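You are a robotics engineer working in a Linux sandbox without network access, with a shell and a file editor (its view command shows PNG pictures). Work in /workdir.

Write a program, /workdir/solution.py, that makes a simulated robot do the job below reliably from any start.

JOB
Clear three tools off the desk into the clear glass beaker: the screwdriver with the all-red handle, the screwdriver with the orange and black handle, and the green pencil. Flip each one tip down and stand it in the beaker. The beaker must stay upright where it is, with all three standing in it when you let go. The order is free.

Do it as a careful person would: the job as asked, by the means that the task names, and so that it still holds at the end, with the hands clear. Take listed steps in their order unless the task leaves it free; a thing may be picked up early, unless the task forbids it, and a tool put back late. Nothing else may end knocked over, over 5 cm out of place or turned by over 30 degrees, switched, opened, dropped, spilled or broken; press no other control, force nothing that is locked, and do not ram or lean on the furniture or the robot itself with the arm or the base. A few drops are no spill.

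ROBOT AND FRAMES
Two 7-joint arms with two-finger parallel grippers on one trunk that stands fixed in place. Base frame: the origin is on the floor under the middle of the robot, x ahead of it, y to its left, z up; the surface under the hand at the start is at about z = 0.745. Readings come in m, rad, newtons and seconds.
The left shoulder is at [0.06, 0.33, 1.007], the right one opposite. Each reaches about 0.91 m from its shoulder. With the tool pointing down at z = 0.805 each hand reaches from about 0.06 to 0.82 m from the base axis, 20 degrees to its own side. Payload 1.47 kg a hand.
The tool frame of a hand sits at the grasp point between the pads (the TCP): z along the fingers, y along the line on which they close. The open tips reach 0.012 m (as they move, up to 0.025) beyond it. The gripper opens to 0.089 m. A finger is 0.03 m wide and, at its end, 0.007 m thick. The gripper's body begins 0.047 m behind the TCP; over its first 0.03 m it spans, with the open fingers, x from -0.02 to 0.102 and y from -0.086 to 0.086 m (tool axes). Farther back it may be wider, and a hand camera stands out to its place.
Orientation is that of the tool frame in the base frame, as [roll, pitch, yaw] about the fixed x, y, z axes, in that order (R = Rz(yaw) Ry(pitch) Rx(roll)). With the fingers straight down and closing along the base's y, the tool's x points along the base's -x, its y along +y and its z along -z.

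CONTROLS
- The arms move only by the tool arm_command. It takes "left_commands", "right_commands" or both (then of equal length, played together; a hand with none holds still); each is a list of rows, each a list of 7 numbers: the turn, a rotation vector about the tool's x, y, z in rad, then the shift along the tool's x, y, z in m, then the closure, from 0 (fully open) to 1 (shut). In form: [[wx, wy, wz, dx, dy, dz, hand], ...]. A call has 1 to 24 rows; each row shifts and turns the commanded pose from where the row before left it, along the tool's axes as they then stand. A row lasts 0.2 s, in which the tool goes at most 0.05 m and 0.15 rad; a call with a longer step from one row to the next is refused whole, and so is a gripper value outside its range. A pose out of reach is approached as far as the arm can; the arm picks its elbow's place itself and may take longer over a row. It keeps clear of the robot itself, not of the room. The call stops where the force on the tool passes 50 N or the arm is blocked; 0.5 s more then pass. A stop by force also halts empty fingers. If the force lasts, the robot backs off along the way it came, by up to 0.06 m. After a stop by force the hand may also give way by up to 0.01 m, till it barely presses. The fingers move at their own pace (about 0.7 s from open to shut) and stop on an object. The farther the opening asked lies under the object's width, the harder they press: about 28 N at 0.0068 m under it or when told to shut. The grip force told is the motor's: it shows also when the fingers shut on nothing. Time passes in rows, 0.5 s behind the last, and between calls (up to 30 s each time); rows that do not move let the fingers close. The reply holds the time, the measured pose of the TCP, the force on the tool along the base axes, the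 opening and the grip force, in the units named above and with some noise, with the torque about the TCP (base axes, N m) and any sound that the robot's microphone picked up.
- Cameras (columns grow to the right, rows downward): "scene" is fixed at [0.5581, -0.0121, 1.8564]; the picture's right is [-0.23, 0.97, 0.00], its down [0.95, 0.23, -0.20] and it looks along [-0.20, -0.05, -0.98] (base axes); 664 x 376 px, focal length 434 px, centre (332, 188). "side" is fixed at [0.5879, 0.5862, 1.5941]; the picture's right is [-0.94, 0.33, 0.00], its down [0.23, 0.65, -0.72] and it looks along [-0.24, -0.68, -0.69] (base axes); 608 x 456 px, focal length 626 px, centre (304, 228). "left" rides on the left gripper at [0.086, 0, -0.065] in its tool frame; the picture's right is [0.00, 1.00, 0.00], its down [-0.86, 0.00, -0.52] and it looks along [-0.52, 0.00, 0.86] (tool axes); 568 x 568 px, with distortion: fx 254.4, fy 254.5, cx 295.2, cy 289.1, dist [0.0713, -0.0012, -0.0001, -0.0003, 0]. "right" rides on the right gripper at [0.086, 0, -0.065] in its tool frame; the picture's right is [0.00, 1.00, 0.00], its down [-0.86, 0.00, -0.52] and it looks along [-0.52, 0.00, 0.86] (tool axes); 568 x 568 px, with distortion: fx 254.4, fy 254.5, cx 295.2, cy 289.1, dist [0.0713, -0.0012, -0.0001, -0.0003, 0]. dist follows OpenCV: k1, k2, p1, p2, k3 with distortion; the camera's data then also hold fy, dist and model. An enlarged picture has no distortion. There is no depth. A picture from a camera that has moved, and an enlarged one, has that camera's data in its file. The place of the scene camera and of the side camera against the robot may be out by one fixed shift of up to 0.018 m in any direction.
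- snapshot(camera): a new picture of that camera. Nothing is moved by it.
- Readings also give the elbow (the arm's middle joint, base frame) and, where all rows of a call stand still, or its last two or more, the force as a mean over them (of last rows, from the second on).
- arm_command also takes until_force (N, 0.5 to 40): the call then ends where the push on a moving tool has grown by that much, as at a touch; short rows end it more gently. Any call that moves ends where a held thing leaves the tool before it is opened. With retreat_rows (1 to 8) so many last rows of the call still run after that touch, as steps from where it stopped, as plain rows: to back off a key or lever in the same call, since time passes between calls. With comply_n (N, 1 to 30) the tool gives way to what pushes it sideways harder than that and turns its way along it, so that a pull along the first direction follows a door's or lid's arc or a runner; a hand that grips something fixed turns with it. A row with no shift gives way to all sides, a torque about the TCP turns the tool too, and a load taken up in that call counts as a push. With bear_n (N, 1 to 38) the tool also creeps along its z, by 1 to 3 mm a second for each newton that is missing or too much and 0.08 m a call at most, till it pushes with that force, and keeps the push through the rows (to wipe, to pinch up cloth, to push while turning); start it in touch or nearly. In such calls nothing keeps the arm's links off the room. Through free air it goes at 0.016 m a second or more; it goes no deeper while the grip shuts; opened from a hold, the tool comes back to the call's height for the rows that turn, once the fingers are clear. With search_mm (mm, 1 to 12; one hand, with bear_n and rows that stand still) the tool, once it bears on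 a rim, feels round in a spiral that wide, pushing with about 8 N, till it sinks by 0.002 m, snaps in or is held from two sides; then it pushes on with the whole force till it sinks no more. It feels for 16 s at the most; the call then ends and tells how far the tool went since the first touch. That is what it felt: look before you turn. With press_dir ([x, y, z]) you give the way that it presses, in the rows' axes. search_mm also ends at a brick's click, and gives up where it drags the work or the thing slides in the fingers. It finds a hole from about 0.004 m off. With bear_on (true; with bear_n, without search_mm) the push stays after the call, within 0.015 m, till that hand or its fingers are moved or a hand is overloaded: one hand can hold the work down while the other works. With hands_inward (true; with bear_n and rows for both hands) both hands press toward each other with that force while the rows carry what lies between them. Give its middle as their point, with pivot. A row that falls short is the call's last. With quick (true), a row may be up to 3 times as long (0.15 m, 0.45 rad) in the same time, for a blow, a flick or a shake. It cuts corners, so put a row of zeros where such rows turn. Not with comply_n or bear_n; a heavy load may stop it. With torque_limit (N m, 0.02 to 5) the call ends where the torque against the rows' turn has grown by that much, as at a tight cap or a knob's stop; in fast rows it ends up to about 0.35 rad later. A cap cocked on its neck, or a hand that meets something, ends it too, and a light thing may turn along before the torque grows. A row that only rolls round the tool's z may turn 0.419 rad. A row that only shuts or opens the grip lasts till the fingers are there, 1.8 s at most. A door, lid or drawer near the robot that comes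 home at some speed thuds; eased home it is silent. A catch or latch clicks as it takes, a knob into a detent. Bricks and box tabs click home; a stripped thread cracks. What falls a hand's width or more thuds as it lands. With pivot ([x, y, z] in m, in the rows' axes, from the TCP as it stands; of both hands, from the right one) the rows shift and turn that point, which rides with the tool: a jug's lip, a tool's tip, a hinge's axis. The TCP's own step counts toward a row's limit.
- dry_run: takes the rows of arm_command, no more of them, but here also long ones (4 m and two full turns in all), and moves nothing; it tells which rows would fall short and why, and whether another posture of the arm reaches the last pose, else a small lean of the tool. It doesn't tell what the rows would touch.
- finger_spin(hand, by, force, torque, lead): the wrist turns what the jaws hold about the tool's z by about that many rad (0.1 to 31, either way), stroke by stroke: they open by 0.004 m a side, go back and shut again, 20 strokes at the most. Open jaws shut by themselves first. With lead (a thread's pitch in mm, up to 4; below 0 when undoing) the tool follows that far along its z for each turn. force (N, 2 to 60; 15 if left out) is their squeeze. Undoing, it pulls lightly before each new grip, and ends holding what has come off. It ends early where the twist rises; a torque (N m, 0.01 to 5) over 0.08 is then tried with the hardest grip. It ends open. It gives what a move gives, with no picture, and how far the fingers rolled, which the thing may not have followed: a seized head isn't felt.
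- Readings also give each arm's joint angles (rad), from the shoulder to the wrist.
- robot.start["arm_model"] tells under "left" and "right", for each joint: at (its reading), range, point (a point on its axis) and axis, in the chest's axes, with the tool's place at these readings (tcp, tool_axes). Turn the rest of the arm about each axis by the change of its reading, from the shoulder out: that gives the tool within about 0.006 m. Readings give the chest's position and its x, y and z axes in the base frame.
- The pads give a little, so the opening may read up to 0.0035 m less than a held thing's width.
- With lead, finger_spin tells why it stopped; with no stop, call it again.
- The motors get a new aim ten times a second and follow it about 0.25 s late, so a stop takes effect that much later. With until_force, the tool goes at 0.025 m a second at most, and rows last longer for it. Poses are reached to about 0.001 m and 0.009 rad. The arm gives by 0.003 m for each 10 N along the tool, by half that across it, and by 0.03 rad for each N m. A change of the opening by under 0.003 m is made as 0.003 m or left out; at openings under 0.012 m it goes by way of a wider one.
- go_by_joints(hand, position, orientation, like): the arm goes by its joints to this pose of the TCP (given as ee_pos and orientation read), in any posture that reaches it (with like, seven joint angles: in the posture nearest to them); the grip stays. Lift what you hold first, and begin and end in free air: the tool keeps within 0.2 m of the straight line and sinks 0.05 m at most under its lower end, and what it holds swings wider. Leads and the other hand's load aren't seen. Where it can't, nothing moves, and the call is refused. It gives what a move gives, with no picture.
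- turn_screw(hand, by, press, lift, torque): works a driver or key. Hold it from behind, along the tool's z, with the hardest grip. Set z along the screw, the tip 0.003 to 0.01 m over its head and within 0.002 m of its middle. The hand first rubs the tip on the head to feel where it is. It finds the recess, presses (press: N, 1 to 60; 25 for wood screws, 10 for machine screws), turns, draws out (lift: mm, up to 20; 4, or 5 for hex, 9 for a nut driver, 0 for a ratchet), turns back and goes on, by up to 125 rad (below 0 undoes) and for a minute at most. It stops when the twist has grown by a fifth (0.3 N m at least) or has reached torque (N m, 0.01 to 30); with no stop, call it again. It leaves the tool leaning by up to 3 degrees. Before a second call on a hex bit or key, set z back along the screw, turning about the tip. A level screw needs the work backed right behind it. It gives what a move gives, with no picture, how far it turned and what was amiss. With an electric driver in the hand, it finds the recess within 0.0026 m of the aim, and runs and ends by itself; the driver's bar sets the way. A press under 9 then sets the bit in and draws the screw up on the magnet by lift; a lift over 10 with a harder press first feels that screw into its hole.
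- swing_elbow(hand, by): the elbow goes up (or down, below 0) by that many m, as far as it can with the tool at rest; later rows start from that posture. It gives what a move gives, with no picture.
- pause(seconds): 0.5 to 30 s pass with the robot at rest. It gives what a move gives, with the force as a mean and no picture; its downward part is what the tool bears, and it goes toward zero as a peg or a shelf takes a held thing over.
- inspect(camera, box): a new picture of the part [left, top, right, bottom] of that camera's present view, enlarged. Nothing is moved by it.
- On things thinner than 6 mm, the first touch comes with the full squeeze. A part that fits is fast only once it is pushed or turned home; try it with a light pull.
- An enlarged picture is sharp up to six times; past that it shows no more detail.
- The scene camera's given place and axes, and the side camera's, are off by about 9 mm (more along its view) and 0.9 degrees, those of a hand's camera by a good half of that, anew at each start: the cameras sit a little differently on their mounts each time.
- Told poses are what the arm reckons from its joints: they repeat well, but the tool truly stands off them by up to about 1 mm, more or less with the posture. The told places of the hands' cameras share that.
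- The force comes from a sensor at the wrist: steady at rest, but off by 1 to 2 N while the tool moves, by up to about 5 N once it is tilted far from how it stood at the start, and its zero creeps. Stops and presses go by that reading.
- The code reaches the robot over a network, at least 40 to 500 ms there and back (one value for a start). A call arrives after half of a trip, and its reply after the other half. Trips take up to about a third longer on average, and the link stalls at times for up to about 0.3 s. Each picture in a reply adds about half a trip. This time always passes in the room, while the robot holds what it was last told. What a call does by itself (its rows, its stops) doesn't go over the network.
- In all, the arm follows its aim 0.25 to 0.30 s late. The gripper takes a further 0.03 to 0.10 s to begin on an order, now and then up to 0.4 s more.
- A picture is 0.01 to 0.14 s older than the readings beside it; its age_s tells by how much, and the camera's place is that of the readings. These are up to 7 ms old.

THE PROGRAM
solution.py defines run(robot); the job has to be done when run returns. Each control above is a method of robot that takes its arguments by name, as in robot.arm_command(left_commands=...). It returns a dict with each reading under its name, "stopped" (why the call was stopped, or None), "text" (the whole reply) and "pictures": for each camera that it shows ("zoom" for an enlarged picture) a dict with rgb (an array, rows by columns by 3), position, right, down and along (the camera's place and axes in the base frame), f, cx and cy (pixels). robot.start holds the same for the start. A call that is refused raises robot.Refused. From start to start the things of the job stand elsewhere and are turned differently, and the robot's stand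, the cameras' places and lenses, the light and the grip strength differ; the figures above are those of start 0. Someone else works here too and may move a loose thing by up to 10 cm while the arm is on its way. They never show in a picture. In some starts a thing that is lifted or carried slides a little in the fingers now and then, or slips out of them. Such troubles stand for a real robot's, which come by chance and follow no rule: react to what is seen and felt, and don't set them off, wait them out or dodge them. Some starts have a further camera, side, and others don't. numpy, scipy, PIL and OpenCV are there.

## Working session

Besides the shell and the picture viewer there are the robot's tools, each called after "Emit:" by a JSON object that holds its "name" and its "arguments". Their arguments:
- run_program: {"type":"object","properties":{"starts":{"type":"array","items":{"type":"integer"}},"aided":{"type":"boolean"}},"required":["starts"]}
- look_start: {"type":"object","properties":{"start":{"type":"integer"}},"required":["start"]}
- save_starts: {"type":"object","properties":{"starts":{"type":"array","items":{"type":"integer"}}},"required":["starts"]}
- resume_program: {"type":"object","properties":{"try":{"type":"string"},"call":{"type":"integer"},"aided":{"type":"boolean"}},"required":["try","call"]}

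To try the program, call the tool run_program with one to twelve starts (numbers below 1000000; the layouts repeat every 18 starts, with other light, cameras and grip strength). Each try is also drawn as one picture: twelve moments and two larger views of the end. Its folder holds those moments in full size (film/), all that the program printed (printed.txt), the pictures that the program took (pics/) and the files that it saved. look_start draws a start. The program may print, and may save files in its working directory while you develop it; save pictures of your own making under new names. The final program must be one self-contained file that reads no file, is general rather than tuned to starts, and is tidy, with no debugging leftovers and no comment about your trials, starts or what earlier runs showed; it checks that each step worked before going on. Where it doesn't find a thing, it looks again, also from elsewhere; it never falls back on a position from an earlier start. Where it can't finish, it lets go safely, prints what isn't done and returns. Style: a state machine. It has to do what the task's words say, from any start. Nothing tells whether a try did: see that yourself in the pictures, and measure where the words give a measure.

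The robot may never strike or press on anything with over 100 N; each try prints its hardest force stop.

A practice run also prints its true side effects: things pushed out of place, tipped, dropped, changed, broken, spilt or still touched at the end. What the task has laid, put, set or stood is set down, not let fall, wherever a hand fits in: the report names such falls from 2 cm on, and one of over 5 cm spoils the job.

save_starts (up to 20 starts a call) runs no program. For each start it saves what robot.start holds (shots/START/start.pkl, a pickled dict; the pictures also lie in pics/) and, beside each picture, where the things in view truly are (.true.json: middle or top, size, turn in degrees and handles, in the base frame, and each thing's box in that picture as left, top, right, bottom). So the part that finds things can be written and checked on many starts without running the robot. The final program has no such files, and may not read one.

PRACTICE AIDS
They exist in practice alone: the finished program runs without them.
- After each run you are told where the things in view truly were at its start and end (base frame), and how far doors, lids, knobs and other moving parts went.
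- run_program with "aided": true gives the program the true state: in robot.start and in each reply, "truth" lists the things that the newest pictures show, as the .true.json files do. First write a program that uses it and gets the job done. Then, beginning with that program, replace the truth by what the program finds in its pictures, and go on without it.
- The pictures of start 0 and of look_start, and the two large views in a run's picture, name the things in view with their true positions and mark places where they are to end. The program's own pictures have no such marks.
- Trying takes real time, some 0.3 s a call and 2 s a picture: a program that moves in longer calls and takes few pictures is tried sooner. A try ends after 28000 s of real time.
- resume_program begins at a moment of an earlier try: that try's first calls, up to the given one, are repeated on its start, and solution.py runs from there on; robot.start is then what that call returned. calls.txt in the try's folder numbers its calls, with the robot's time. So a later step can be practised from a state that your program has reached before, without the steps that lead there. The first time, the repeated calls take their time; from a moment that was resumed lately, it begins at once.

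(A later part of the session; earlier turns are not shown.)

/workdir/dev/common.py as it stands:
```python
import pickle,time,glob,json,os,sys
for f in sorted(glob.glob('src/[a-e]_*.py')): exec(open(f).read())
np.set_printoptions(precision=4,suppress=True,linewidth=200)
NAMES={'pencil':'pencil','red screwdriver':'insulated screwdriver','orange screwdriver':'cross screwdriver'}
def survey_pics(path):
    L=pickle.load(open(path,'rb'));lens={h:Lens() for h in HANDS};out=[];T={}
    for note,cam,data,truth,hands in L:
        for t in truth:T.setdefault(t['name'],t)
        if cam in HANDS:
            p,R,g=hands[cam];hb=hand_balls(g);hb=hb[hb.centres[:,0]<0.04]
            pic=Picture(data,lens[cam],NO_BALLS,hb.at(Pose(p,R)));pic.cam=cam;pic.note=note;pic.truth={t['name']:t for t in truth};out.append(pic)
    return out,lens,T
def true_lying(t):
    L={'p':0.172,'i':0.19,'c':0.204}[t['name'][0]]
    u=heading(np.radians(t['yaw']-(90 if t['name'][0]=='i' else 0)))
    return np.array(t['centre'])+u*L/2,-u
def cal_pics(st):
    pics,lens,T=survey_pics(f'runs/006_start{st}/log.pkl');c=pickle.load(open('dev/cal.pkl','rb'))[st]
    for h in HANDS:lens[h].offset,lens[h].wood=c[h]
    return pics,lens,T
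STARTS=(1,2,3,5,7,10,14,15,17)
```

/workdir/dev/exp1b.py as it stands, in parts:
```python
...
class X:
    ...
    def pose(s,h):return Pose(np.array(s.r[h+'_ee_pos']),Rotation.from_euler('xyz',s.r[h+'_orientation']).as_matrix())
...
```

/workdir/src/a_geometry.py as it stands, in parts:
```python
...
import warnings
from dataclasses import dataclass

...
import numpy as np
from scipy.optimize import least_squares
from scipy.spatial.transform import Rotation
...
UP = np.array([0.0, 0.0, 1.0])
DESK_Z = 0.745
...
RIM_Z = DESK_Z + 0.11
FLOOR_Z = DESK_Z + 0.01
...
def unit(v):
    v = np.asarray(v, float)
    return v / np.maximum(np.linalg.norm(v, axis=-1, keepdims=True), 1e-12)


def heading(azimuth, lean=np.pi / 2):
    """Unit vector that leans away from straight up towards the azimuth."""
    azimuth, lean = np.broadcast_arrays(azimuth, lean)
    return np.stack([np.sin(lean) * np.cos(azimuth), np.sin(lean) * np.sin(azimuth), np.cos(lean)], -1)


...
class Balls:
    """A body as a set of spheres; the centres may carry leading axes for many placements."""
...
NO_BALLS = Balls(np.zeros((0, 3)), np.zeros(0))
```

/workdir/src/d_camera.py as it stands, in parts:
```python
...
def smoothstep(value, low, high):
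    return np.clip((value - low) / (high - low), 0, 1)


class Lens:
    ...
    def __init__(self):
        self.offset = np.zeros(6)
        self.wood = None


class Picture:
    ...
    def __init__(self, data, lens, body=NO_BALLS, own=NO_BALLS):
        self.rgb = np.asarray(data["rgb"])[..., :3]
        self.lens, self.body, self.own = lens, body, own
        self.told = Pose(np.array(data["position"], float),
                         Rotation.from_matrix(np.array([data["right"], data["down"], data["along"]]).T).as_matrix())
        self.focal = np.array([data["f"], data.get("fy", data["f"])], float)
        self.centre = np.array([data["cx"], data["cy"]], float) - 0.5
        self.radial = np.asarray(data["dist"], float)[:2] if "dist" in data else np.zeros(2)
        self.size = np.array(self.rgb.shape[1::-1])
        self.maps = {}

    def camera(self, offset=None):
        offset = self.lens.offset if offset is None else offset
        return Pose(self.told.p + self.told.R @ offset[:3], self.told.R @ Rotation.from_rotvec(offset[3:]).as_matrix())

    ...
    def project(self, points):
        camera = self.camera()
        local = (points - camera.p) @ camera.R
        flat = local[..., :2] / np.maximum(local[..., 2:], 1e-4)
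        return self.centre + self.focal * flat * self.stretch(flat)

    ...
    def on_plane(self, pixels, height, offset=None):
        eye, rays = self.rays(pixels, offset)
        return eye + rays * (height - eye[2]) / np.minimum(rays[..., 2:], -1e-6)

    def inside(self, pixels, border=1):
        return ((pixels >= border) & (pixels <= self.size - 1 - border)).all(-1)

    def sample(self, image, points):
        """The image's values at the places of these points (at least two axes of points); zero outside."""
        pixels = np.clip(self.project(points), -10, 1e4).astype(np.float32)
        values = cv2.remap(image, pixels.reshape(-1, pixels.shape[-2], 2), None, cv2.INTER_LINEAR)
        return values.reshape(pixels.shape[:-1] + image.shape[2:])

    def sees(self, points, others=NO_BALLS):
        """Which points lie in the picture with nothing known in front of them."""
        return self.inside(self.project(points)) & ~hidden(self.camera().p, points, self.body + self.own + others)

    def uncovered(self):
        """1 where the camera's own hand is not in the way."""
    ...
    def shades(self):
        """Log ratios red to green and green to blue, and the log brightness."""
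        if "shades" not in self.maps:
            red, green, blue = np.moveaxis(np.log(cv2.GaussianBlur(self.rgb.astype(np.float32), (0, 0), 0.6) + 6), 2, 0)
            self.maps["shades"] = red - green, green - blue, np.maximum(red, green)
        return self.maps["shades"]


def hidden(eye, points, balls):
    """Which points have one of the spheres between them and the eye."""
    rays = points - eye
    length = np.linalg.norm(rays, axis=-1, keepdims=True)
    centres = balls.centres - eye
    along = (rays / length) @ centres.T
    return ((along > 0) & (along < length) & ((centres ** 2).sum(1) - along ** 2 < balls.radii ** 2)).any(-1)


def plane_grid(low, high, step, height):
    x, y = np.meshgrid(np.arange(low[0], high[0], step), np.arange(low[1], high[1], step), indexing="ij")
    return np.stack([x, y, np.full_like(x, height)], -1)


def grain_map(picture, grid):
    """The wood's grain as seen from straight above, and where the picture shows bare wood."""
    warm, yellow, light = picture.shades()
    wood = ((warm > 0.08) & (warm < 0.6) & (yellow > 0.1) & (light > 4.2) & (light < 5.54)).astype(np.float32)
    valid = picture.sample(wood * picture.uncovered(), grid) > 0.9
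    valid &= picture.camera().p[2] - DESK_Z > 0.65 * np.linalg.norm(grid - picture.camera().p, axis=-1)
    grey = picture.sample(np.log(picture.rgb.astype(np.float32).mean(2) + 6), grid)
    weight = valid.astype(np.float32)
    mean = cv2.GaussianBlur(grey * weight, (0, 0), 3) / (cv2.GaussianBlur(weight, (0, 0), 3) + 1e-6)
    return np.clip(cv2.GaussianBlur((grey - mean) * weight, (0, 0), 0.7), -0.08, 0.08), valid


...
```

View /workdir/dev/m.png

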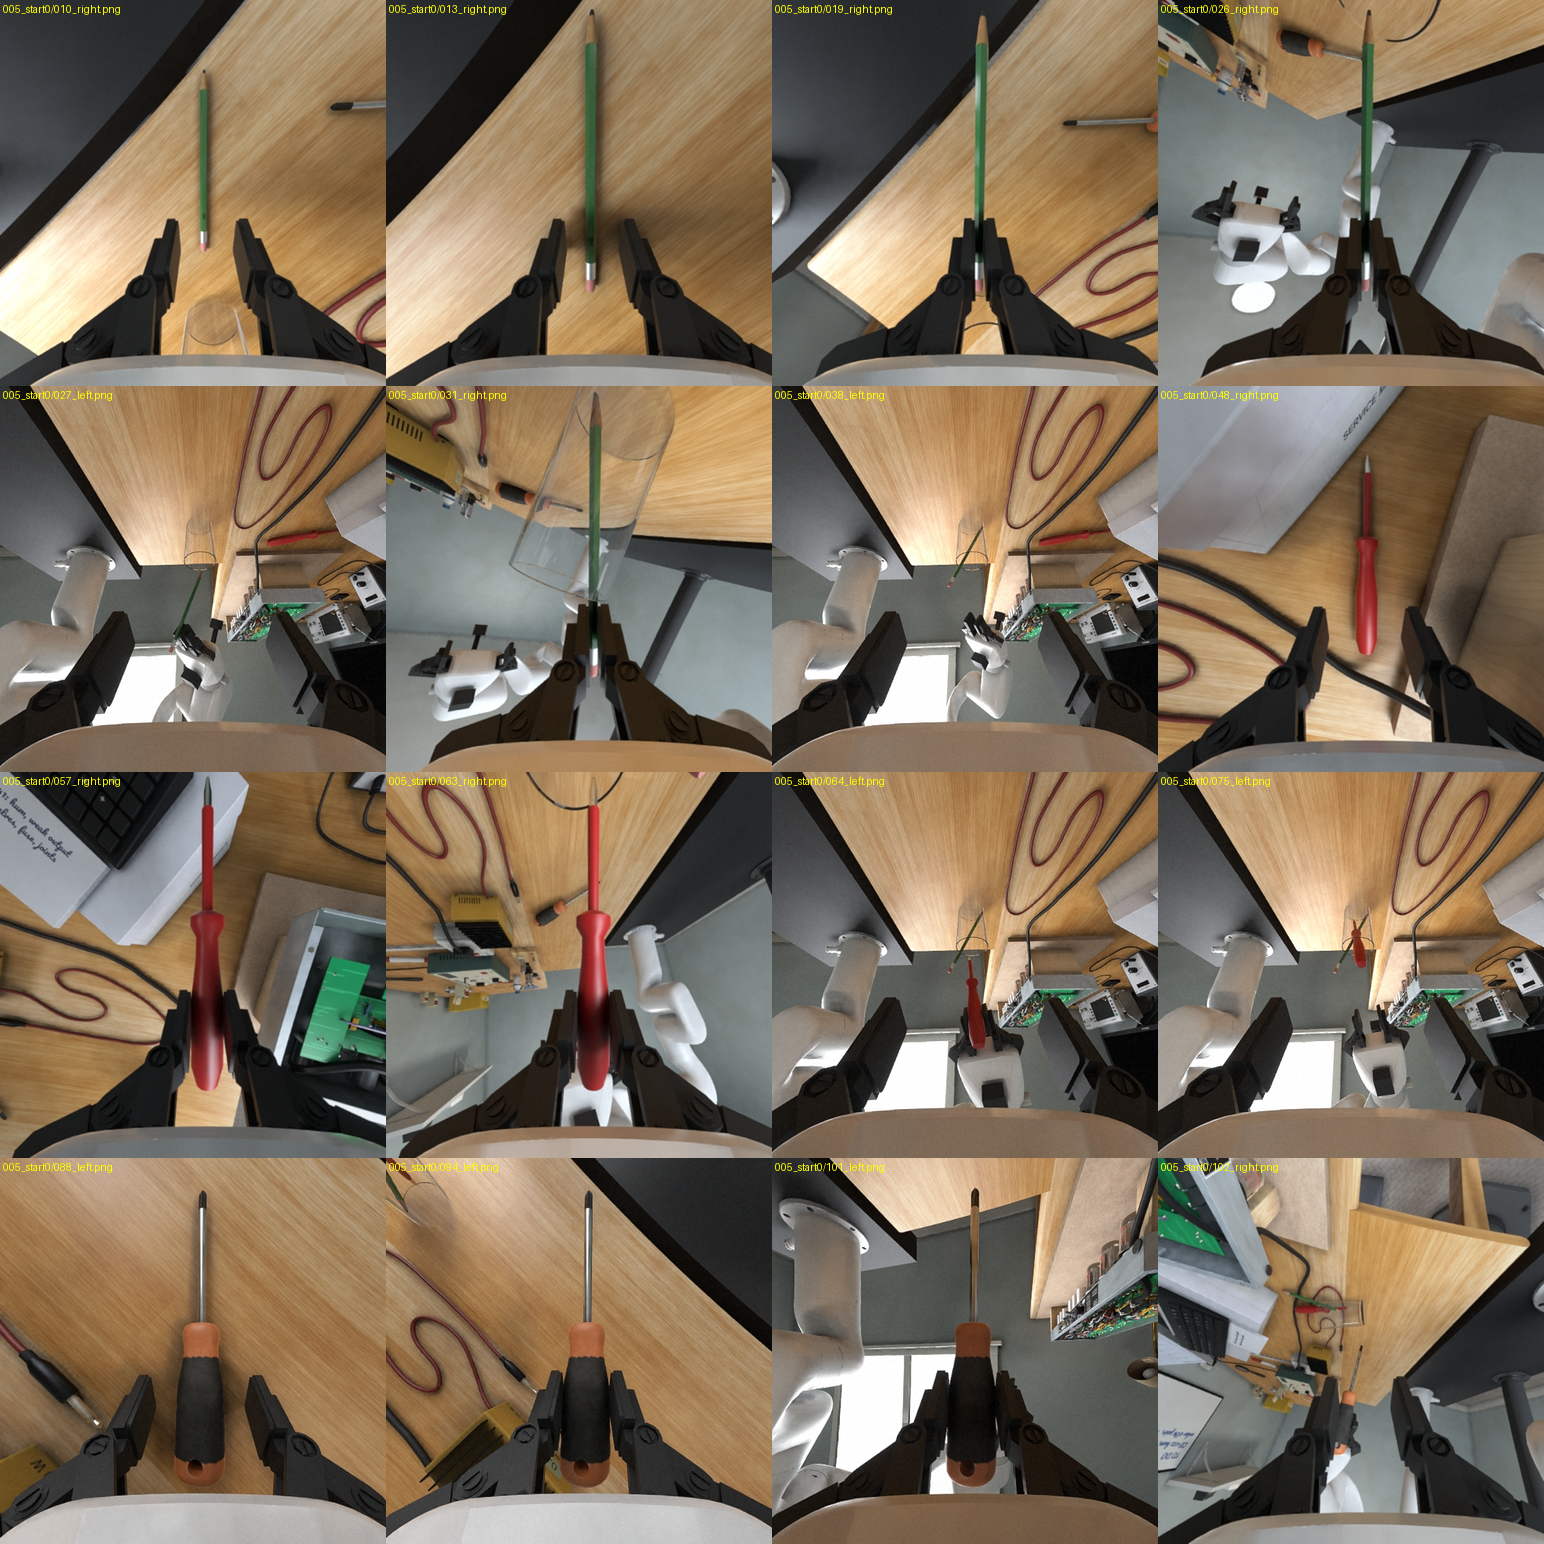

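```bash
cd /workdir && cat > src/b_tools.py <<'E'


# ------------------------------------------------------------------ the tools

GREEN, RED, ORANGE, DARK, PLAIN = range(5)


@dataclass(frozen=True)
class Kind:
    """One of the tools. Places on it are distances from its tip."""
    name: str
    places: tuple
    radii: tuple
    bands: tuple      # (from, to, colour); the first one tells this tool from other things
    grips: tuple      # where the fingers may take it
    width: float      # the opening that holds it
    rest: tuple       # height of its axis over the desk at the grip, and its slope, as it lies

    @property
    def length(self):
        return self.places[-1]

    def radius(self, place):
        return np.interp(place, self.places, self.radii)


PENCIL = Kind("green pencil", (0, 0.014, 0.173), (0.0006, 0.0036, 0.0036),
              ((0.0145, 0.150, GREEN), (0.151, 0.173, PLAIN)), (0.13, 0.15), 0.007, (0.0036, 0.0))
RED_DRIVER = Kind("red screwdriver", (0, 0.013, 0.071, 0.074, 0.080, 0.088, 0.096, 0.128, 0.155, 0.175, 0.191),
                  (0.002, 0.0033, 0.0035, 0.0105, 0.0108, 0.0075, 0.0075, 0.0108, 0.0115, 0.0103, 0.0065),
                  ((0.074, 0.191, RED), (0.014, 0.071, RED)), (0.14, 0.16), 0.023, (0.0105, 0.0))
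ORANGE_DRIVER = Kind("orange and black screwdriver", (0, 0.006, 0.098, 0.100, 0.124, 0.150, 0.187, 0.198, 0.203),
                     (0.0015, 0.003, 0.003, 0.012, 0.0128, 0.0165, 0.0165, 0.014, 0.008),
                     ((0.100, 0.124, ORANGE), (0.124, 0.187, DARK), (0.187, 0.203, ORANGE), (0.0, 0.097, PLAIN)),
                     (0.152, 0.168), 0.033, (0.0155, 0.0))
KINDS = (PENCIL, RED_DRIVER, ORANGE_DRIVER)


@dataclass
class Rod:
    """A tool's place (or a stack of places): its tip, and the direction from there to its end."""
    kind: Kind
    tip: np.ndarray
    axis: np.ndarray

    def __getitem__(self, index):
        return Rod(self.kind, self.tip[index], self.axis[index])

    def points(self, places):
        return self.tip[..., None, :] + np.asarray(places)[:, None] * self.axis[..., None, :]

    def grip(self):
        return self.tip + np.mean(self.kind.grips) * self.axis

    def balls(self, step=0.007):
        places = np.arange(0.002, self.kind.length - 0.002, step)
        return Balls(self.points(places), self.kind.radius(places))

    def at(self, pose):
        return Rod(self.kind, pose.p + pose.R @ self.tip, pose.R @ self.axis)

    def seen_from(self, pose):
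        return Rod(self.kind, (self.tip - pose.p) @ pose.R, self.axis @ pose.R)

    def distance_to(self, other):
        ends = (0, self.kind.length)
        return np.linalg.norm(self.points(ends) - other.points(ends), axis=-1).max()


def lying(kind, grip, yaw):
    """The tool at rest on the desk, with the middle of its grip over the given place."""
    axis = heading(yaw, np.pi / 2 - kind.rest[1])
    grip = grip * [1, 1, 0] + (DESK_Z + kind.rest[0]) * UP
    return Rod(kind, grip - np.mean(kind.grips) * axis, axis)
E
python3 - <<'E'
s=open('/workdir/src/d_camera.py').read()
s=s.replace('''    def sample(self, image, points):
        """The image's values at the places of these points (at least two axes of points); zero outside."""
        pixels = np.clip(self.project(points), -10, 1e4).astype(np.float32)
        values = cv2.remap(image, pixels.reshape(-1, pixels.shape[-2], 2), None, cv2.INTER_LINEAR)
        return values.reshape(pixels.shape[:-1] + image.shape[2:])
''','''    def sample(self, image, points):
        return look_up(image, self.project(points))
''')
s=s.replace('''            self.maps["shades"] = red - green, green - blue, np.maximum(red, green)
        return self.maps["shades"]

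''','''            self.maps["shades"] = red - green, green - blue, np.maximum(red, green)
        return self.maps["shades"]

    def tints(self):
        """The shades as differences from those of the desk."""
        return np.stack(self.shades(), -1) - self.lens.wood

    def colours(self, blur):
        """How green, red, orange and dark each pixel is, and its tints, smoothed by so many pixels."""
        if blur not in self.maps:
            tints = self.tints()
            warm, yellow, light = np.moveaxis(tints, 2, 0)
            cues = np.stack([
                smoothstep(yellow - warm, 0.1, 0.4) * smoothstep(-warm, 0.1, 0.25) * smoothstep(warm, -1.3, -0.95),
                smoothstep(warm, 0.3, 0.65) * smoothstep(-yellow, -0.2, 0.0),
                smoothstep(warm, 0.06, 0.2) * smoothstep(-warm, -0.8, -0.55) * smoothstep(yellow, -0.25, -0.12)
                * smoothstep(-yellow, -0.6, -0.4),
                smoothstep(-light, 0.35, 0.9) * smoothstep(-warm, -0.15, 0.05)], -1)
            images = cues, tints * np.array([1, 1, 0.6], np.float32)
            self.maps[blur] = [cv2.GaussianBlur(image, (0, 0), blur) if blur else image for image in images]
        return self.maps[blur]


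def look_up(image, pixels):
    """The image's values at these pixels (at least two axes of them); zero outside."""
    flat = np.clip(pixels, -10, 1e4).astype(np.float32).reshape(len(pixels), -1, 2)
    return cv2.remap(image, flat, None, cv2.INTER_LINEAR).reshape(pixels.shape[:-1] + image.shape[2:])

''')
s=s.replace("        self.wood = None\n","        self.wood = np.array([0.24, 0.38, 5.27], np.float32)\n")
open('/workdir/src/d_camera.py','w').write(s)
E
cat > src/e_finding.py <<'E'


# ------------------------------------------------------------------ finding the tools

RANDOM = np.random.default_rng(1)


@cache
def probes(kind):
    """Where to compare a picture just inside and just outside the outlines of the tool's coloured bands.

    Rows of place, side (+-1, or 0 at a band's end), way out along the axis (at an end), colour, weight.
    """
    rows = []
    for number, (start, end, colour) in enumerate(kind.bands):
        count = max(3, round((end - start) / 0.009))
        weight = (0.5 if colour in (DARK, PLAIN) else 1.0) * (2.0 if colour == ORANGE else 1.0)
        for place in start + (np.arange(count) + 0.5) * (end - start) / count:
            rows += [(place, side, 0, colour, weight) for side in (-1, 1)]
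            if colour == GREEN:
                rows += [(place, side, 0, PLAIN, 0.3) for side in (-1, 1)]
        for place, way in ((start, -1), (end, 1)):
            inner = any(band[2] == colour and abs(band[(1 - way) // 2] - place) < 0.005
                        for band in kind.bands[:number] + kind.bands[number + 1:])
            if not inner and (colour != PLAIN or place in (0, kind.length)):
                rows.append((place, 0, way, colour, 2.5 * weight))
    place, side, way, colour, weight = np.array(rows).T
    return place, side, way, colour.astype(int), weight / weight.sum()


def probe_answers(rod, picture, blur):
    """For a stack of places of a tool: how well each probe agrees with the picture (1 at best)."""
    place, side, way, colour, _ = probes(rod.kind)
    radius = rod.kind.radius(place)
    centres, axis = rod.points(place), rod.axis[:, None]
    view = picture.camera().p - centres
    across = np.cross(axis, view[:, :1])
    distance, height = np.linalg.norm(view, axis=-1), np.linalg.norm(across, axis=-1)
    across = across / height[..., None]
    step = (1.3 + 1.2 * blur) * distance / picture.focal[0]
    face = centres + (np.abs(way) * 0.8 * radius)[:, None] * np.cross(across, axis)
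    along = (way * step * np.minimum(distance / height, 3))[..., None] * axis
    inner = picture.project(face + (side * np.maximum(radius - step, 0))[..., None] * across - along)
    outer = picture.project(face + (side * (radius + step))[..., None] * across + along)
    cues, tints = picture.colours(blur)
    plain, answers = colour == PLAIN, np.zeros(distance.shape)
    change = look_up(cues, inner[:, ~plain]) - look_up(cues, outer[:, ~plain])
    answers[:, ~plain] = change[:, np.arange(change.shape[1]), colour[~plain]]
    if plain.any():
        change = look_up(tints, inner[:, plain]) - look_up(tints, outer[:, plain])
        answers[:, plain] = np.tanh(np.linalg.norm(change, axis=-1) / 0.35)
    return answers * (picture.inside(inner) & picture.inside(outer))


def likeness(rod, pictures, blur=0):
    return sum(probe_answers(rod, picture, blur) @ probes(rod.kind)[4] for picture in pictures)


def evidence(rod, pictures, others=NO_BALLS):
    """For each picture: the share of the tool that should be in sight, and how well its colours are borne out."""
    place, _, _, colour, weight = probes(rod.kind)
    weight = weight * (colour < DARK) / weight[colour < DARK].sum()
    shares, marks = [], []
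    for picture in pictures:
        seen = weight * picture.sees(rod.points(place), others)
        shares.append(seen.sum())
        marks.append(probe_answers(rod[None], picture, 0)[0] @ seen / max(seen.sum(), 0.3))
    return np.array(shares), np.array(marks)


def quality(rod, pictures, others=NO_BALLS):
    """Near 0 where the tool is not; over GOOD where the better half of the pictures show it there."""
    shares, marks = evidence(rod, pictures, others)
    marks = np.sort(marks[shares > 0.25])
    return float(marks[len(marks) // 2:].mean()) if len(marks) else 0.0


GOOD = 0.4


def climb(score, size, blurs, count=140):
    """Maximises score(trials, blur) from a unit normal spread by the cross-entropy method."""
    mean, spread = np.zeros(size), np.eye(size)
    for blur in blurs:
        trials = mean + RANDOM.standard_normal((count, size)) @ np.linalg.cholesky(spread).T
        trials[0] = mean
        best = trials[np.argsort(-score(trials, blur))[:count // 8]]
        spread = 0.25 * spread + 0.75 * (best - mean).T @ (best - mean) / len(best) + 1e-6 * np.eye(size)
        mean = best.mean(0)
    return mean


def fit_rod(guess, pictures, pivot, shifts, tilts, blurs=(3, 3, 3, 1.5, 1.5, 1.5, 0, 0, 0, 0, 0, 0)):
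    """Moves the guess onto the tool in the pictures; shifts and tilts are rows of likely errors about the pivot."""
    shifts, tilts = np.array(shifts), np.array(tilts)

    def moved(values):
        axis = unit(guess.axis + values[..., 3:] @ tilts)
        return Rod(guess.kind, guess.tip + pivot * (guess.axis - axis) + values[..., :3] @ shifts, axis)

    return moved(climb(lambda trials, blur: likeness(moved(trials), pictures, blur) - 0.006 * (trials ** 2).sum(1),
                       5, blurs))


def fit_lying(guess, pictures, doubt=0.005):
    side = unit(np.cross(UP, guess.axis))
    level = lying(guess.kind, guess.grip(), np.arctan2(guess.axis[1], guess.axis[0]))
    return fit_rod(level, pictures, np.mean(guess.kind.grips) - 0.03,
                   [2 * doubt * level.axis, doubt * side, 0.001 * UP], [12 * doubt * side, 0.015 * UP])


def search_lying(kind, pictures):
    """Looks all over the pictures for the tool lying on the desk."""
    start, end, colour = kind.bands[0]
    yaws = np.arange(0, 2 * np.pi, np.pi / 30)
    guesses = []
    for picture in pictures:
        cue = picture.colours(1.5)[0][..., colour] * picture.uncovered()
        count, labels = cv2.connectedComponents((cue > 0.3).astype(np.uint8))
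        sizes = np.bincount(labels.ravel())
        seeds = []
        for label in np.argsort(-sizes[1:])[:25] + 1:
            pixels = np.argwhere(labels == label)[:, ::-1].astype(float)
            places = picture.on_plane(pixels, DESK_Z + kind.rest[0])
            if len(pixels) >= 12 and within_reach(places.mean(0)):
                seeds += [places.mean(0), *places[RANDOM.integers(len(places), size=3)]]
        if seeds:
            grips = np.array(seeds)[:, None] + (np.mean(kind.grips) - (start + end) / 2) * heading(yaws)
            trials = lying(kind, grips.reshape(-1, 3), np.tile(yaws, len(seeds)))
            guesses += [trials[i] for i in np.argsort(-likeness(trials, [picture], 3))[:12]]
    guesses.sort(key=lambda rod: -likeness(rod[None], pictures, 3)[0])
    distinct = []
    for guess in guesses:
        if len(distinct) < 4 and all(guess.distance_to(other) > 0.03 for other in distinct):
            distinct.append(guess)
    if not distinct:
        return None
    rod = max((fit_lying(guess, pictures, 0.008) for guess in distinct), key=lambda rod: likeness(rod[None], pictures))
    middle = rod.tip + (start + end) / 2 * rod.axis
    reverse = Rod(kind, middle + (start + end) / 2 * rod.axis, -rod.axis)
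    rod = max((fit_lying(guess, pictures, 0.003) for guess in (rod, reverse)),
              key=lambda rod: likeness(rod[None], pictures))
    return rod if quality(rod, pictures) > GOOD else None


def within_reach(place):
    return 0.1 < place[0] < 0.9 and abs(place[1]) < 0.7


# ------------------------------------------------------------------ finding the beaker

RIM_ANGLES = np.arange(0, 2 * np.pi, np.pi / 24)
RIM_RADIUS = 0.0342


def rim_points(centres, radius=RIM_RADIUS):
    return (centres * [1, 1, 0] + RIM_Z * UP)[..., None, :] + radius * heading(RIM_ANGLES)


def rim_answers(centres, picture, blur):
    """How much of a thin dark line the picture shows at each point of the rim, for a stack of beaker places."""
    if ("rim", blur) not in picture.maps:
        light = picture.shades()[2]
        picture.maps["rim", blur] = cv2.GaussianBlur(light, (0, 0), blur) if blur else light
    light = picture.maps["rim", blur]
    ring = picture.project(rim_points(centres))
    tangent = unit(np.roll(ring, 1, -2) - np.roll(ring, -1, -2))
    step = (2.0 + 1.5 * blur) * picture.zoom * tangent[..., ::-1] * [1, -1]
    dip = np.minimum(look_up(light, ring + step), look_up(light, ring - step)) - look_up(light, ring)
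    coloured = look_up(picture.colours(0)[0], ring)[..., RED]
    return np.tanh(np.maximum(dip, 0) * (1 + blur) / 0.15) * (1 - coloured) * picture.inside(ring, 4)


def fit_beaker(guess, pictures, doubt=0.002):
    def moved(values):
        return guess + doubt * values @ np.eye(3)[:2]

    return moved(climb(lambda trials, blur: sum(rim_answers(moved(trials), picture, blur).mean(-1)
                                                for picture in pictures), 2, (1.5, 1.5, 0, 0, 0, 0), 80))


def beaker_quality(centre, pictures, others=NO_BALLS):
    marks = []
    for picture in pictures:
        seen = picture.sees(rim_points(centre), others)
        if seen.mean() > 0.3:
            marks.append(rim_answers(centre[None], picture, 0)[0][seen].sum() / max(seen.sum(), 0.6 * len(seen)))
    return float(np.sort(marks)[len(marks) // 2:].mean()) if marks else 0.0


def search_beaker(pictures, low=(0.14, -0.5), high=(0.7, 0.5)):
    """Looks for the ring of the rim at its known height."""
    step = 0.0012
    grid = plane_grid(low, high, step, RIM_Z)
    away = np.hypot(*np.mgrid[-40:41, -40:41]) * step - RIM_RADIUS
    ring, flanks = np.exp(-(away / 0.0014) ** 2), np.exp(-((np.abs(away) - 0.006) / 0.003) ** 2)
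    kernel = (ring / ring.sum() - flanks / flanks.sum()).astype(np.float32)
    votes = 0
    for picture in pictures:
        lines = cv2.morphologyEx(picture.shades()[2], cv2.MORPH_BLACKHAT, np.ones((5, 5), np.uint8))
        lines = np.tanh(lines / 0.2) * picture.uncovered() * (1 - picture.colours(0)[0][..., RED])
        votes = votes + np.maximum(cv2.filter2D(picture.sample(lines, grid), -1, kernel), 0) ** 1.5
    found = []
    for _ in range(4):
        i, j = np.unravel_index(np.argmax(votes), votes.shape)
        found.append(fit_beaker(grid[i, j] * [1, 1, 0] + FLOOR_Z * UP, pictures))
        votes[max(i - 8, 0):i + 9, max(j - 8, 0):j + 9] = 0
    centre = max(found, key=lambda centre: beaker_quality(centre, pictures))
    return centre if beaker_quality(centre, pictures) > GOOD else None
E
sed -i 's/^from dataclasses import dataclass/from dataclasses import dataclass\nfrom functools import cache/' src/a_geometry.py
sed -i 's/^        self.maps = {}$/        self.zoom = 1.0\n        self.maps = {}/' src/d_camera.py
cat >> dev/common.py <<'E'
TRUE={PENCIL:'pencil',RED_DRIVER:'insulated screwdriver',ORANGE_DRIVER:'cross screwdriver'}
def true_rod(kind,t):
    tip,ax=true_lying(t);return Rod(kind,tip,ax)
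E
cat > dev/t10.py <<'E'
exec(open('dev/common.py').read())
for st in STARTS:
    pics,lens,T=cal_pics(st)
    t0=time.time();b=search_beaker(pics[:6]);
    print(st,'beaker %.2fs'%(time.time()-t0),None if b is None else ((b-T['glass beaker']['centre'])[:2]*1000).round(1),b is not None and np.array([beaker_quality(b,[p]) for p in pics]).round(2))
    for k in KINDS:
        t0=time.time();r=search_lying(k,pics[:6]);tr=true_rod(k,T[TRUE[k]])
        if r is None:print('  ',k.name[:6],'NONE',evidence(tr,pics[:6]));continue
        B=np.array([tr.axis,np.cross(UP,tr.axis),UP])
        print('  ',k.name[:6],'%.2fs'%(time.time()-t0),(B@(r.grip()-tr.grip())*1000).round(1),np.degrees(B@r.axis)[1:].round(1),'z %.4f'%(r.grip()[2]-DESK_Z),'q %.2f'%quality(r,pics[:6]),evidence(r,pics)[1].round(2))
E
python3 dev/t10.py
```

```text
1 beaker 0.57s [-0.5 -1. ] [0.74 0.88 0.52 0.53 0.54 0.61 0.   0.   0.49]
   green  1.82s [-1.6  1.4 -1.6] [ 0.3 -0.1] z 0.0024 q 1.00 [1.   0.98 1.   1.   0.98 0.98 0.93 0.95 0.96]
   red sc 0.97s [3.6 1.6 0. ] [0.1 0. ] z 0.0100 q 0.89 [0.53 0.   0.53 0.84 0.94 0.89 0.86 0.88 0.82]
   orange 1.78s [1.8 0.4 1.3] [-0.8  2.5] z 0.0163 q 0.71 [0.79 0.63 0.59 0.   0.   0.   0.65 0.   0.  ]
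2 beaker 0.49s [2.  0.3] [0.   0.21 0.88 0.56 0.31 0.55 0.   0.   0.  ]
   green  1.94s [-1.4 -1.3 -1. ] [0.1 0.2] z 0.0030 q 0.99 [0.83 0.28 1.   0.98 0.98 1.   0.86 0.97 0.96]
   red sc 0.99s [ 0.1 -1.1  0.6] [ 0.  -0.2] z 0.0106 q 0.94 [0.   0.   0.   0.87 0.98 0.9  0.65 0.85 0.84]
   orange 1.72s [ 2.6 -0.6 -1.6] [0.  1.8] z 0.0134 q 0.66 [0.58 0.45 0.69 0.   0.   0.63 0.61 0.   0.  ]
3 beaker 0.50s [0.7 0.1] [0.   0.   0.25 0.93 0.41 0.7  0.5  0.18 0.27]
   green  1.81s [-2.6 -0.7 -1.6] [0.2 0.3] z 0.0024 q 0.99 [0.75 0.73 1.   0.97 0.94 0.99 0.88 0.38 0.  ]
   red sc 0.94s [ 2.2  0.3 -0.7] [ 0.1 -0.6] z 0.0093 q 0.92 [0.56 0.   0.79 0.89 0.98 0.9  0.8  0.73 0.75]
   orange 1.66s [ 2.8  1.  -0.9] [-0.2  3. ] z 0.0141 q 0.83 [0.82 0.67 0.85 0.   0.   0.   0.19 0.   0.  ]
5 beaker 0.49s [-0.4 -1.7] [0.   0.   0.   0.62 0.58 0.43 0.24 0.2  0.14]
   green  1.83s [-0.6 -0.1 -0.7] [-0.4 -0.1] z 0.0033 q 1.00 [0.99 0.98 1.   1.   1.   0.99 0.93 0.82 0.78]
   red sc 0.90s [ 2.7  2.7 -0.1] [-0.4  0.1] z 0.0099 q 0.94 [0.83 0.   0.94 0.89 0.99 0.89 0.76 0.79 0.87]
   orange 1.54s [2.6 0.5 0. ] [0.2 2.3] z 0.0150 q 0.66 [0.62 0.56 0.81 0.55 0.55 0.   0.66 0.   0.  ]
7 beaker 0.49s [1.9 1.1] [0.   0.   0.   0.74 0.52 0.58 0.29 0.33 0.21]
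   green  1.73s [-2.  -2.1 -0.7] [0.3 0.3] z 0.0033 q 0.96 [0.05 0.   0.85 0.98 0.93 0.99 0.83 0.87 0.97]
   red sc 0.92s [ 0.5 -0.8  0.3] [-0. -0.] z 0.0103 q 0.94 [0.   0.   0.   0.85 0.98 0.9  0.67 0.81 0.75]
   orange 1.63s [ 2.2 -1.2  0.6] [-0.6  3.4] z 0.0156 q 0.63 [0.6  0.64 0.57 0.64 0.59 0.58 0.78 0.   0.  ]
10 beaker 0.48s [-1.2 -0.6] [0.   0.   0.   0.51 0.56 0.38 0.   0.   0.  ]
   green  1.76s [-0.5 -1.1 -1.1] [-0.6  0.4] z 0.0029 q 0.99 [0.91 0.79 0.91 1.   0.98 0.99 0.87 0.   0.  ]
   red sc 0.91s [2.5 1.4 0.6] [-0.2 -0.1] z 0.0106 q 0.94 [0.49 0.   0.95 0.9  0.98 0.87 0.86 0.86 0.89]
   orange 1.60s [3.7 0.1 0.1] [-0.1  1.2] z 0.0151 q 0.53 [0.54 0.43 0.51 0.   0.   0.   0.68 0.   0.  ]
14 beaker 0.48s [0.8 0.6] [0.64 0.58 0.83 0.7  0.6  0.72 0.   0.   0.  ]
   green  1.72s [-1.2 -3.4 -0.4] [-0.6  0.8] z 0.0036 q 0.91 [0.32 0.8  0.18 0.95 0.98 0.37 0.99 0.89 0.  ]
   red sc 0.94s [ 0.8 -2.1 -0.6] [ 0.  -0.1] z 0.0094 q 0.94 [0.49 0.   0.97 0.87 0.97 0.89 0.71 0.75 0.51]
   orange 1.87s [2.5 1.4 0.7] [0.4 3.8] z 0.0157 q 0.74 [0.78 0.7  0.69 0.   0.   0.   0.42 0.   0.  ]
15 beaker 0.55s [-0.5 -0.2] [0.82 0.63 0.73 0.62 0.7  0.64 0.47 0.   0.  ]
   green  1.99s [-115.5   -0.8   -0.5] [-0.1  0.5] z 0.0035 q 0.98 [0.91 0.48 0.96 0.99 0.6  0.99 0.98 0.   0.  ]
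   red sc 0.99s [ 2.3  1.1 -1.7] [ 0. -1.] z 0.0083 q 0.94 [0.72 0.   0.78 0.93 0.98 0.89 0.81 0.89 0.87]
   orange 1.91s [ 1.8  0.4 -0.6] [0.3 1.5] z 0.0144 q 0.71 [0.73 0.67 0.67 0.44 0.27 0.73 0.39 0.   0.  ]
17 beaker 0.51s [-0.8 -0.3] [0.73 0.58 0.56 0.66 0.54 0.61 0.29 0.21 0.  ]
   green  1.80s [-3.5  0.7 -1.2] [-0.1  0.5] z 0.0028 q 0.99 [0.96 0.69 0.99 0.99 0.96 0.98 0.83 0.87 0.5 ]
   red sc 0.98s [ 4.3  1.  -1.3] [-0.4 -0.7] z 0.0087 q 0.91 [0.47 0.   0.8  0.87 0.97 0.87 0.7  0.82 0.74]
   orange 1.79s [ 2.8 -1.4  0.3] [-0.9  2.9] z 0.0153 q 0.75 [0.75 0.76 0.56 0.   0.   0.   0.84 0.   0.  ]
```

```bash
cd /workdir && python3 - <<'E'
s=open('/workdir/src/b_tools.py').read()
s=s.replace("GREEN, RED, ORANGE, DARK, PLAIN = range(5)","GREEN, RED, ORANGE, PINK, DARK, PLAIN = range(6)")
s=s.replace("((0.0145, 0.150, GREEN), (0.151, 0.173, PLAIN)), (0.13, 0.15), 0.007, (0.0036, 0.0))","((0.0145, 0.150, GREEN), (0.151, 0.163, PLAIN), (0.164, 0.173, PINK)), (0.13, 0.15), 0.007, (0.0036, 0.0))")
s=s.replace("0.033, (0.0155, 0.0))","0.033, (0.015, 0.045))")
open('/workdir/src/b_tools.py','w').write(s)
s=open('/workdir/src/d_camera.py').read()
s=s.replace('''                smoothstep(-light, 0.35, 0.9)''','''                smoothstep(warm - yellow, 0.17, 0.32) * smoothstep(warm, -0.1, 0.02) * smoothstep(-warm, -0.6, -0.4),
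                smoothstep(-light, 0.35, 0.9)''').replace("How green, red, orange and dark","How green, red, orange, pink and dark")
open('/workdir/src/d_camera.py','w').write(s)
s=open('/workdir/src/e_finding.py').read()
s=s.replace("weight = weight * (colour < DARK) / weight[colour < DARK].sum()","weight = weight * (colour < PINK) / weight[colour < PINK].sum()")
open('/workdir/src/e_finding.py','w').write(s)
E
cat > dev/t11.py <<'E'
exec(open('dev/common.py').read())
for st in STARTS:
    pics,lens,T=cal_pics(st)
    k=PENCIL;tr=true_rod(k,T[TRUE[k]]);r=fit_lying(tr,pics)
    m=r.tip+0.0822*r.axis;rev=fit_lying(Rod(k,m+0.0822*r.axis,-r.axis),pics,0.002)
    print(st,np.array([likeness(r[None],[p])[0]-likeness(rev[None],[p])[0] for p in pics]).round(2))
E
python3 dev/t11.py
```

```text
1 [ 0.18  0.15  0.2   0.2   0.18  0.2   0.16  0.19 -0.02]
2 [0.19 0.19 0.19 0.18 0.21 0.2  0.17 0.22 0.03]
3 [ 0.16  0.19  0.17  0.19  0.19  0.21  0.15 -0.04 -0.  ]
5 [0.19 0.18 0.19 0.2  0.21 0.19 0.22 0.19 0.21]
7 [0.2  0.21 0.18 0.18 0.19 0.18 0.18 0.2  0.21]
10 [ 0.1  -0.03  0.16  0.08  0.12  0.13 -0.07 -0.01 -0.  ]
14 [ 0.2   0.2   0.16  0.2   0.19  0.19  0.18 -0.04  0.  ]
15 [-0.03 -0.03 -0.02  0.18  0.17  0.17 -0.03 -0.02 -0.02]
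17 [-0.02  0.15  0.19  0.17  0.18  0.18  0.15  0.21  0.23]
```

```bash
cd /workdir && cat > dev/t11.py <<'E'
exec(open('dev/common.py').read())
for st in (15,10,17):
    pics,lens,T=cal_pics(st)
    k=PENCIL;tr=true_rod(k,T[TRUE[k]]);r=fit_lying(tr,pics)
    print(st,r.tip-tr.tip)
    for p in pics[:7]:
        P=r.points([0.008,0.157,0.168,0.18])[None]
        print(p.sample(p.tints(),P)[0].round(2).tolist().__repr__()[:0],p.sample(p.tints(),P)[0].round(2).ravel(),probe_answers(r[None],p,0)[0][-14:].round(1))
E
python3 dev/t11.py
```

```text
15 [-0.0004  0.0004 -0.0007]
 [ 0.04 -0.01 -0.15  0.    0.    0.    0.    0.    0.    0.    0.    0.  ] [0. 0. 0. 0. 0. 0. 0. 0. 0. 0. 0. 0. 0. 0.]
 [-0.01 -0.06  0.01  0.    0.    0.    0.    0.    0.    0.    0.    0.  ] [0. 0. 0. 0. 0. 0. 0. 0. 0. 0. 0. 0. 0. 0.]
 [ 0.05  0.04 -0.21  0.    0.    0.    0.    0.    0.    0.    0.    0.  ] [0. 0. 0. 0. 0. 0. 0. 0. 0. 0. 0. 0. 0. 0.]
 [ 0.04  0.07 -0.08 -0.23 -0.36  0.12  0.09 -0.33  0.26 -0.18 -0.33 -0.16] [0.2 0.5 0.2 0.5 0.2 0.4 1.  0.9 1.  0.9 0.9 0.9 1.  1. ]
 [ 0.02  0.05 -0.08 -0.26 -0.38  0.16  0.03 -0.34  0.2  -0.17 -0.32 -0.26] [0.5 0.5 0.4 0.6 0.5 0.7 0.2 0.3 1.  0.9 1.  0.9 1.  1. ]
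 [ 0.03  0.07 -0.11 -0.24 -0.38  0.28  0.05 -0.34  0.32 -0.17 -0.3  -0.26] [0.6 0.6 0.7 0.5 0.7 0.5 0.1 0.1 0.9 1.  1.  1.  1.  1. ]
 [ 0.06  0.12 -0.23 -0.28 -0.34 -0.38 -0.27 -0.33 -0.45 -0.27 -0.31 -0.48] [0.4 0.1 0.3 0.  0.2 0.1 0.  0.  0.  0.  0.  0.  0.  0. ]
10 [-0.0005 -0.0003 -0.0028]
 [ 0.1   0.16 -0.59 -0.2  -0.33  0.02  0.22 -0.27 -0.3  -0.23 -0.36 -0.93] [1.  0.7 1.  0.9 1.  1.  0.4 0.9 0.4 0.7 0.7 0.9 1.  0.3]
 [ 0.09  0.11 -0.42 -0.08 -0.17 -1.53 -0.1  -0.17 -1.53 -0.1  -0.19 -1.55] [0.1 0.1 0.1 0.1 0.1 0.1 0.  0.  0.  0.  0.  0.  0.  0. ]
 [ 0.06  0.08 -0.23 -0.22 -0.35  0.09  0.19 -0.28 -0.08 -0.13 -0.28 -1.56] [0.8 0.8 0.6 0.8 0.6 0.7 0.5 1.  0.4 0.8 0.9 0.9 1.  0.8]
 [ 0.02  0.01 -0.11 -0.24 -0.38  0.1   0.12 -0.33 -0.03 -0.12 -0.34 -1.62] [ 0.8  0.6  1.   1.   1.   1.  -0.2  0.1  0.   0.4  0.   0.7  1.   0. ]
 [ 0.   -0.01 -0.11 -0.24 -0.36 -0.28  0.09 -0.33 -0.17 -0.17 -0.37 -1.4 ] [ 0.9  0.9  0.9  1.   0.9  1.  -0.1 -0.   0.   0.1  0.   0.8  1.   0.9]
 [ 0.01  0.   -0.19 -0.23 -0.36 -0.    0.18 -0.32 -0.13 -0.14 -0.25 -1.76] [0.8 0.8 1.  0.7 1.  1.  0.  0.6 0.  0.4 0.  0.6 1.  0.9]
 [ 0.   -0.01 -0.16 -0.16 -0.29 -0.38 -0.17 -0.28 -0.38 -0.21 -0.32 -0.48] [0.  0.1 0.  0.  0.  0.  0.  0.  0.  0.  0.  0.  0.  0. ]
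17 [-0.0029  0.001  -0.0023]
 [ 0.06  0.07 -0.6  -0.12 -0.19 -0.13 -0.24 -0.28 -0.26  0.   -0.05  0.04] [ 0.4  0.5  0.3  0.5  0.2  0.3  0.   0.   0.   0.   0.   0.   0.  -0.2]
 [ 0.   -0.03 -0.3  -0.22 -0.33  0.16  0.13 -0.25  0.06 -0.07 -0.16  0.21] [0.7 0.5 0.8 0.5 0.7 0.4 1.  0.9 1.  1.  0.6 0.4 1.  1. ]
 [ 0.06  0.07 -0.38 -0.14 -0.21 -0.31  0.27 -0.24 -0.33  0.04  0.12  0.01] [0.7 0.7 0.7 0.7 0.7 0.7 0.9 1.  1.  1.  1.  1.  1.  1. ]
 [-0.03 -0.06 -0.05 -0.2  -0.32  0.11  0.11 -0.29  0.11  0.05  0.11 -0.  ] [0.7 0.7 0.7 0.8 0.7 0.8 0.8 0.8 1.  1.  0.7 1.  1.  1. ]
 [-0.09 -0.1  -0.09 -0.21 -0.36  0.12  0.1  -0.3   0.12  0.05  0.11  0.05] [0.8 0.7 0.7 0.7 0.7 0.6 1.  1.  1.  1.  0.9 0.8 1.  1. ]
 [-0.   -0.06 -0.04 -0.14 -0.24 -0.11  0.13 -0.27  0.08  0.05  0.12  0.17] [0.6 0.6 0.6 0.6 0.7 0.6 0.8 0.8 1.  1.  0.7 1.  0.9 1. ]
 [-0.21 -0.03 -0.4  -0.15 -0.32  0.14  0.08 -0.26  0.06  0.07  0.15 -0.05] [0.7 0.7 0.7 0.7 0.7 0.6 1.  0.9 1.  0.9 0.6 0.3 1.  1. ]
```

```bash
cd /workdir && cat > src/f_room.py <<'E'


# ------------------------------------------------------------------ what stands in the way

BENCH_X = 0.46          # the desk is bare up to here; beyond, it is crowded
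CLUTTER_Z = 0.935
POLE = np.array([-0.1, 0.0])


class Clutter:
    """An upper bound of what stands on the far part of the desk: all that no picture has shown to be free."""
    STEP = 0.005
    LOW = np.array([0.36, -0.75, DESK_Z + 0.005])
    SHAPE = (140, 300, 64)

    def __init__(self):
        self.levels = int((CLUTTER_Z - self.LOW[2]) / self.STEP) + 1
        cells = np.indices(self.SHAPE[:2] + (self.levels,), np.float32)
        self.cells = (self.LOW + self.STEP * np.moveaxis(cells, 0, -1)).astype(np.float32)
        self.taken = self.cells[..., 0] > BENCH_X
        self.measure()

    def carve(self, pictures, rods):
        """Frees all that lies on the line of sight to bare wood or to one of the tools."""
        for picture in pictures:
            warm, yellow, light = np.moveaxis(picture.tints(), 2, 0)
            wood = ((warm > -0.13) & (warm < 0.25) & (yellow > -0.22) & (yellow < 0.42) & (light > -1.3))
            wood = cv2.morphologyEx(wood.astype(np.uint8), cv2.MORPH_OPEN, np.ones((3, 3), np.uint8))
            for balls in (rod.balls(0.003) for rod in rods):
                sizes = picture.focal[0] * (1.3 * balls.radii + 0.004) / np.maximum(
                    (balls.centres - picture.camera().p) @ picture.camera().R[:, 2], 0.1)
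                for pixel, size in zip(np.clip(picture.project(balls.centres), -1e3, 1e4), sizes):
                    cv2.circle(wood, pixel.round().astype(int).tolist(), int(size) + 1, 1, -1)
            still = np.argwhere(self.taken.any(2))
            seen = picture.sample(wood * picture.uncovered(), self.cells[still[:, 0], still[:, 1]][None]
                                  .reshape(-1, self.levels, 3)[:len(still)]) if False else None
            self.taken &= picture.sample(wood * picture.uncovered(), self.cells) < 0.9
        self.measure()

    def measure(self):
        solid = np.zeros(self.SHAPE, bool)
        solid[..., :self.levels] = np.logical_or.accumulate(self.taken[..., ::-1], 2)[..., ::-1]
        self.distance = (self.STEP * distance_transform_edt(~solid)).astype(np.float32)

    def gap(self, points):
        cell = np.clip(np.rint((points - self.LOW) / self.STEP).astype(int), 0, np.array(self.SHAPE) - 1)
        beyond = np.maximum(self.LOW[0] - points[..., 0], points[..., 2] - self.LOW[2] - self.STEP * self.SHAPE[2])
        return self.distance[cell[..., 0], cell[..., 1], cell[..., 2]] + np.maximum(beyond, 0)
E
python3 - <<'E'
s=open('/workdir/src/f_room.py').read()
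a=s.index("            still = ");b=s.index("            self.taken &=")
s=s[:a]+s[b:]
open('/workdir/src/f_room.py','w').write(s)
E
sed -i 's/^from scipy.optimize import least_squares/from scipy.ndimage import distance_transform_edt\nfrom scipy.optimize import least_squares/' src/a_geometry.py
sed -i "s/src\/\[a-e\]_/src\/[a-h]_/" dev/common.py
cat > dev/t12.py <<'E'
exec(open('dev/common.py').read())
ims=[]
for st in STARTS:
    pics,lens,T=cal_pics(st)
    rods=[true_rod(k,T[TRUE[k]]) for k in KINDS]
    t0=time.time();c=Clutter();t1=time.time();c.carve(pics,rods);print(st,t1-t0,time.time()-t1)
    h=(c.distance==0).sum(2);im=cv2.applyColorMap((h*255/38).astype(np.uint8),cv2.COLORMAP_TURBO)
    im=cv2.resize(im,None,fx=3,fy=3,interpolation=cv2.INTER_NEAREST)
    r=rods[1];P=((r.points([0,.19])-c.LOW)/c.STEP*3+1.5).astype(int);cv2.line(im,(int(P[0,1]),int(P[0,0])),(int(P[1,1]),int(P[1,0])),(255,255,255),2)
    ims.append(im[:340,160:660][::-1,::-1])
    g=r.grip();print('  gaps over grip',c.gap(g+np.arange(0,0.2,0.02)[:,None]*UP).round(3))
cv2.imwrite('dev/m.png',np.concatenate([np.concatenate(ims[i:i+3],1) for i in (0,3,6)]))
E
python3 dev/t12.py
```

```text
1 0.31159329414367676 1.1272203922271729
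  gaps over grip [0.065 0.065 0.065 0.065 0.065 0.065 0.065 0.065 0.065 0.065]
2 0.22226524353027344 1.1258771419525146
  gaps over grip [0.06 0.06 0.06 0.06 0.06 0.06 0.06 0.06 0.06 0.06]
3 0.2112572193145752 1.1003947257995605
  gaps over grip [0.064 0.065 0.065 0.065 0.065 0.065 0.065 0.065 0.065 0.065]
5 0.21047353744506836 1.1377007961273193
  gaps over grip [0.065 0.07  0.075 0.075 0.075 0.075 0.075 0.075 0.075 0.075]
7 0.1970348358154297 1.098829746246338
  gaps over grip [0.06 0.06 0.06 0.06 0.06 0.06 0.06 0.06 0.06 0.06]
10 0.28150081634521484 1.0984036922454834
  gaps over grip [0.06 0.06 0.06 0.06 0.06 0.06 0.06 0.06 0.06 0.06]
14 0.20902180671691895 1.1572778224945068
  gaps over grip [0.06 0.06 0.06 0.06 0.06 0.06 0.06 0.06 0.06 0.06]
15 0.21977782249450684 1.1419744491577148
  gaps over grip [0.065 0.065 0.065 0.065 0.065 0.065 0.065 0.065 0.065 0.065]
17 0.2046823501586914 1.2072064876556396
  gaps over grip [0.06 0.06 0.06 0.06 0.06 0.06 0.06 0.06 0.06 0.06]
```

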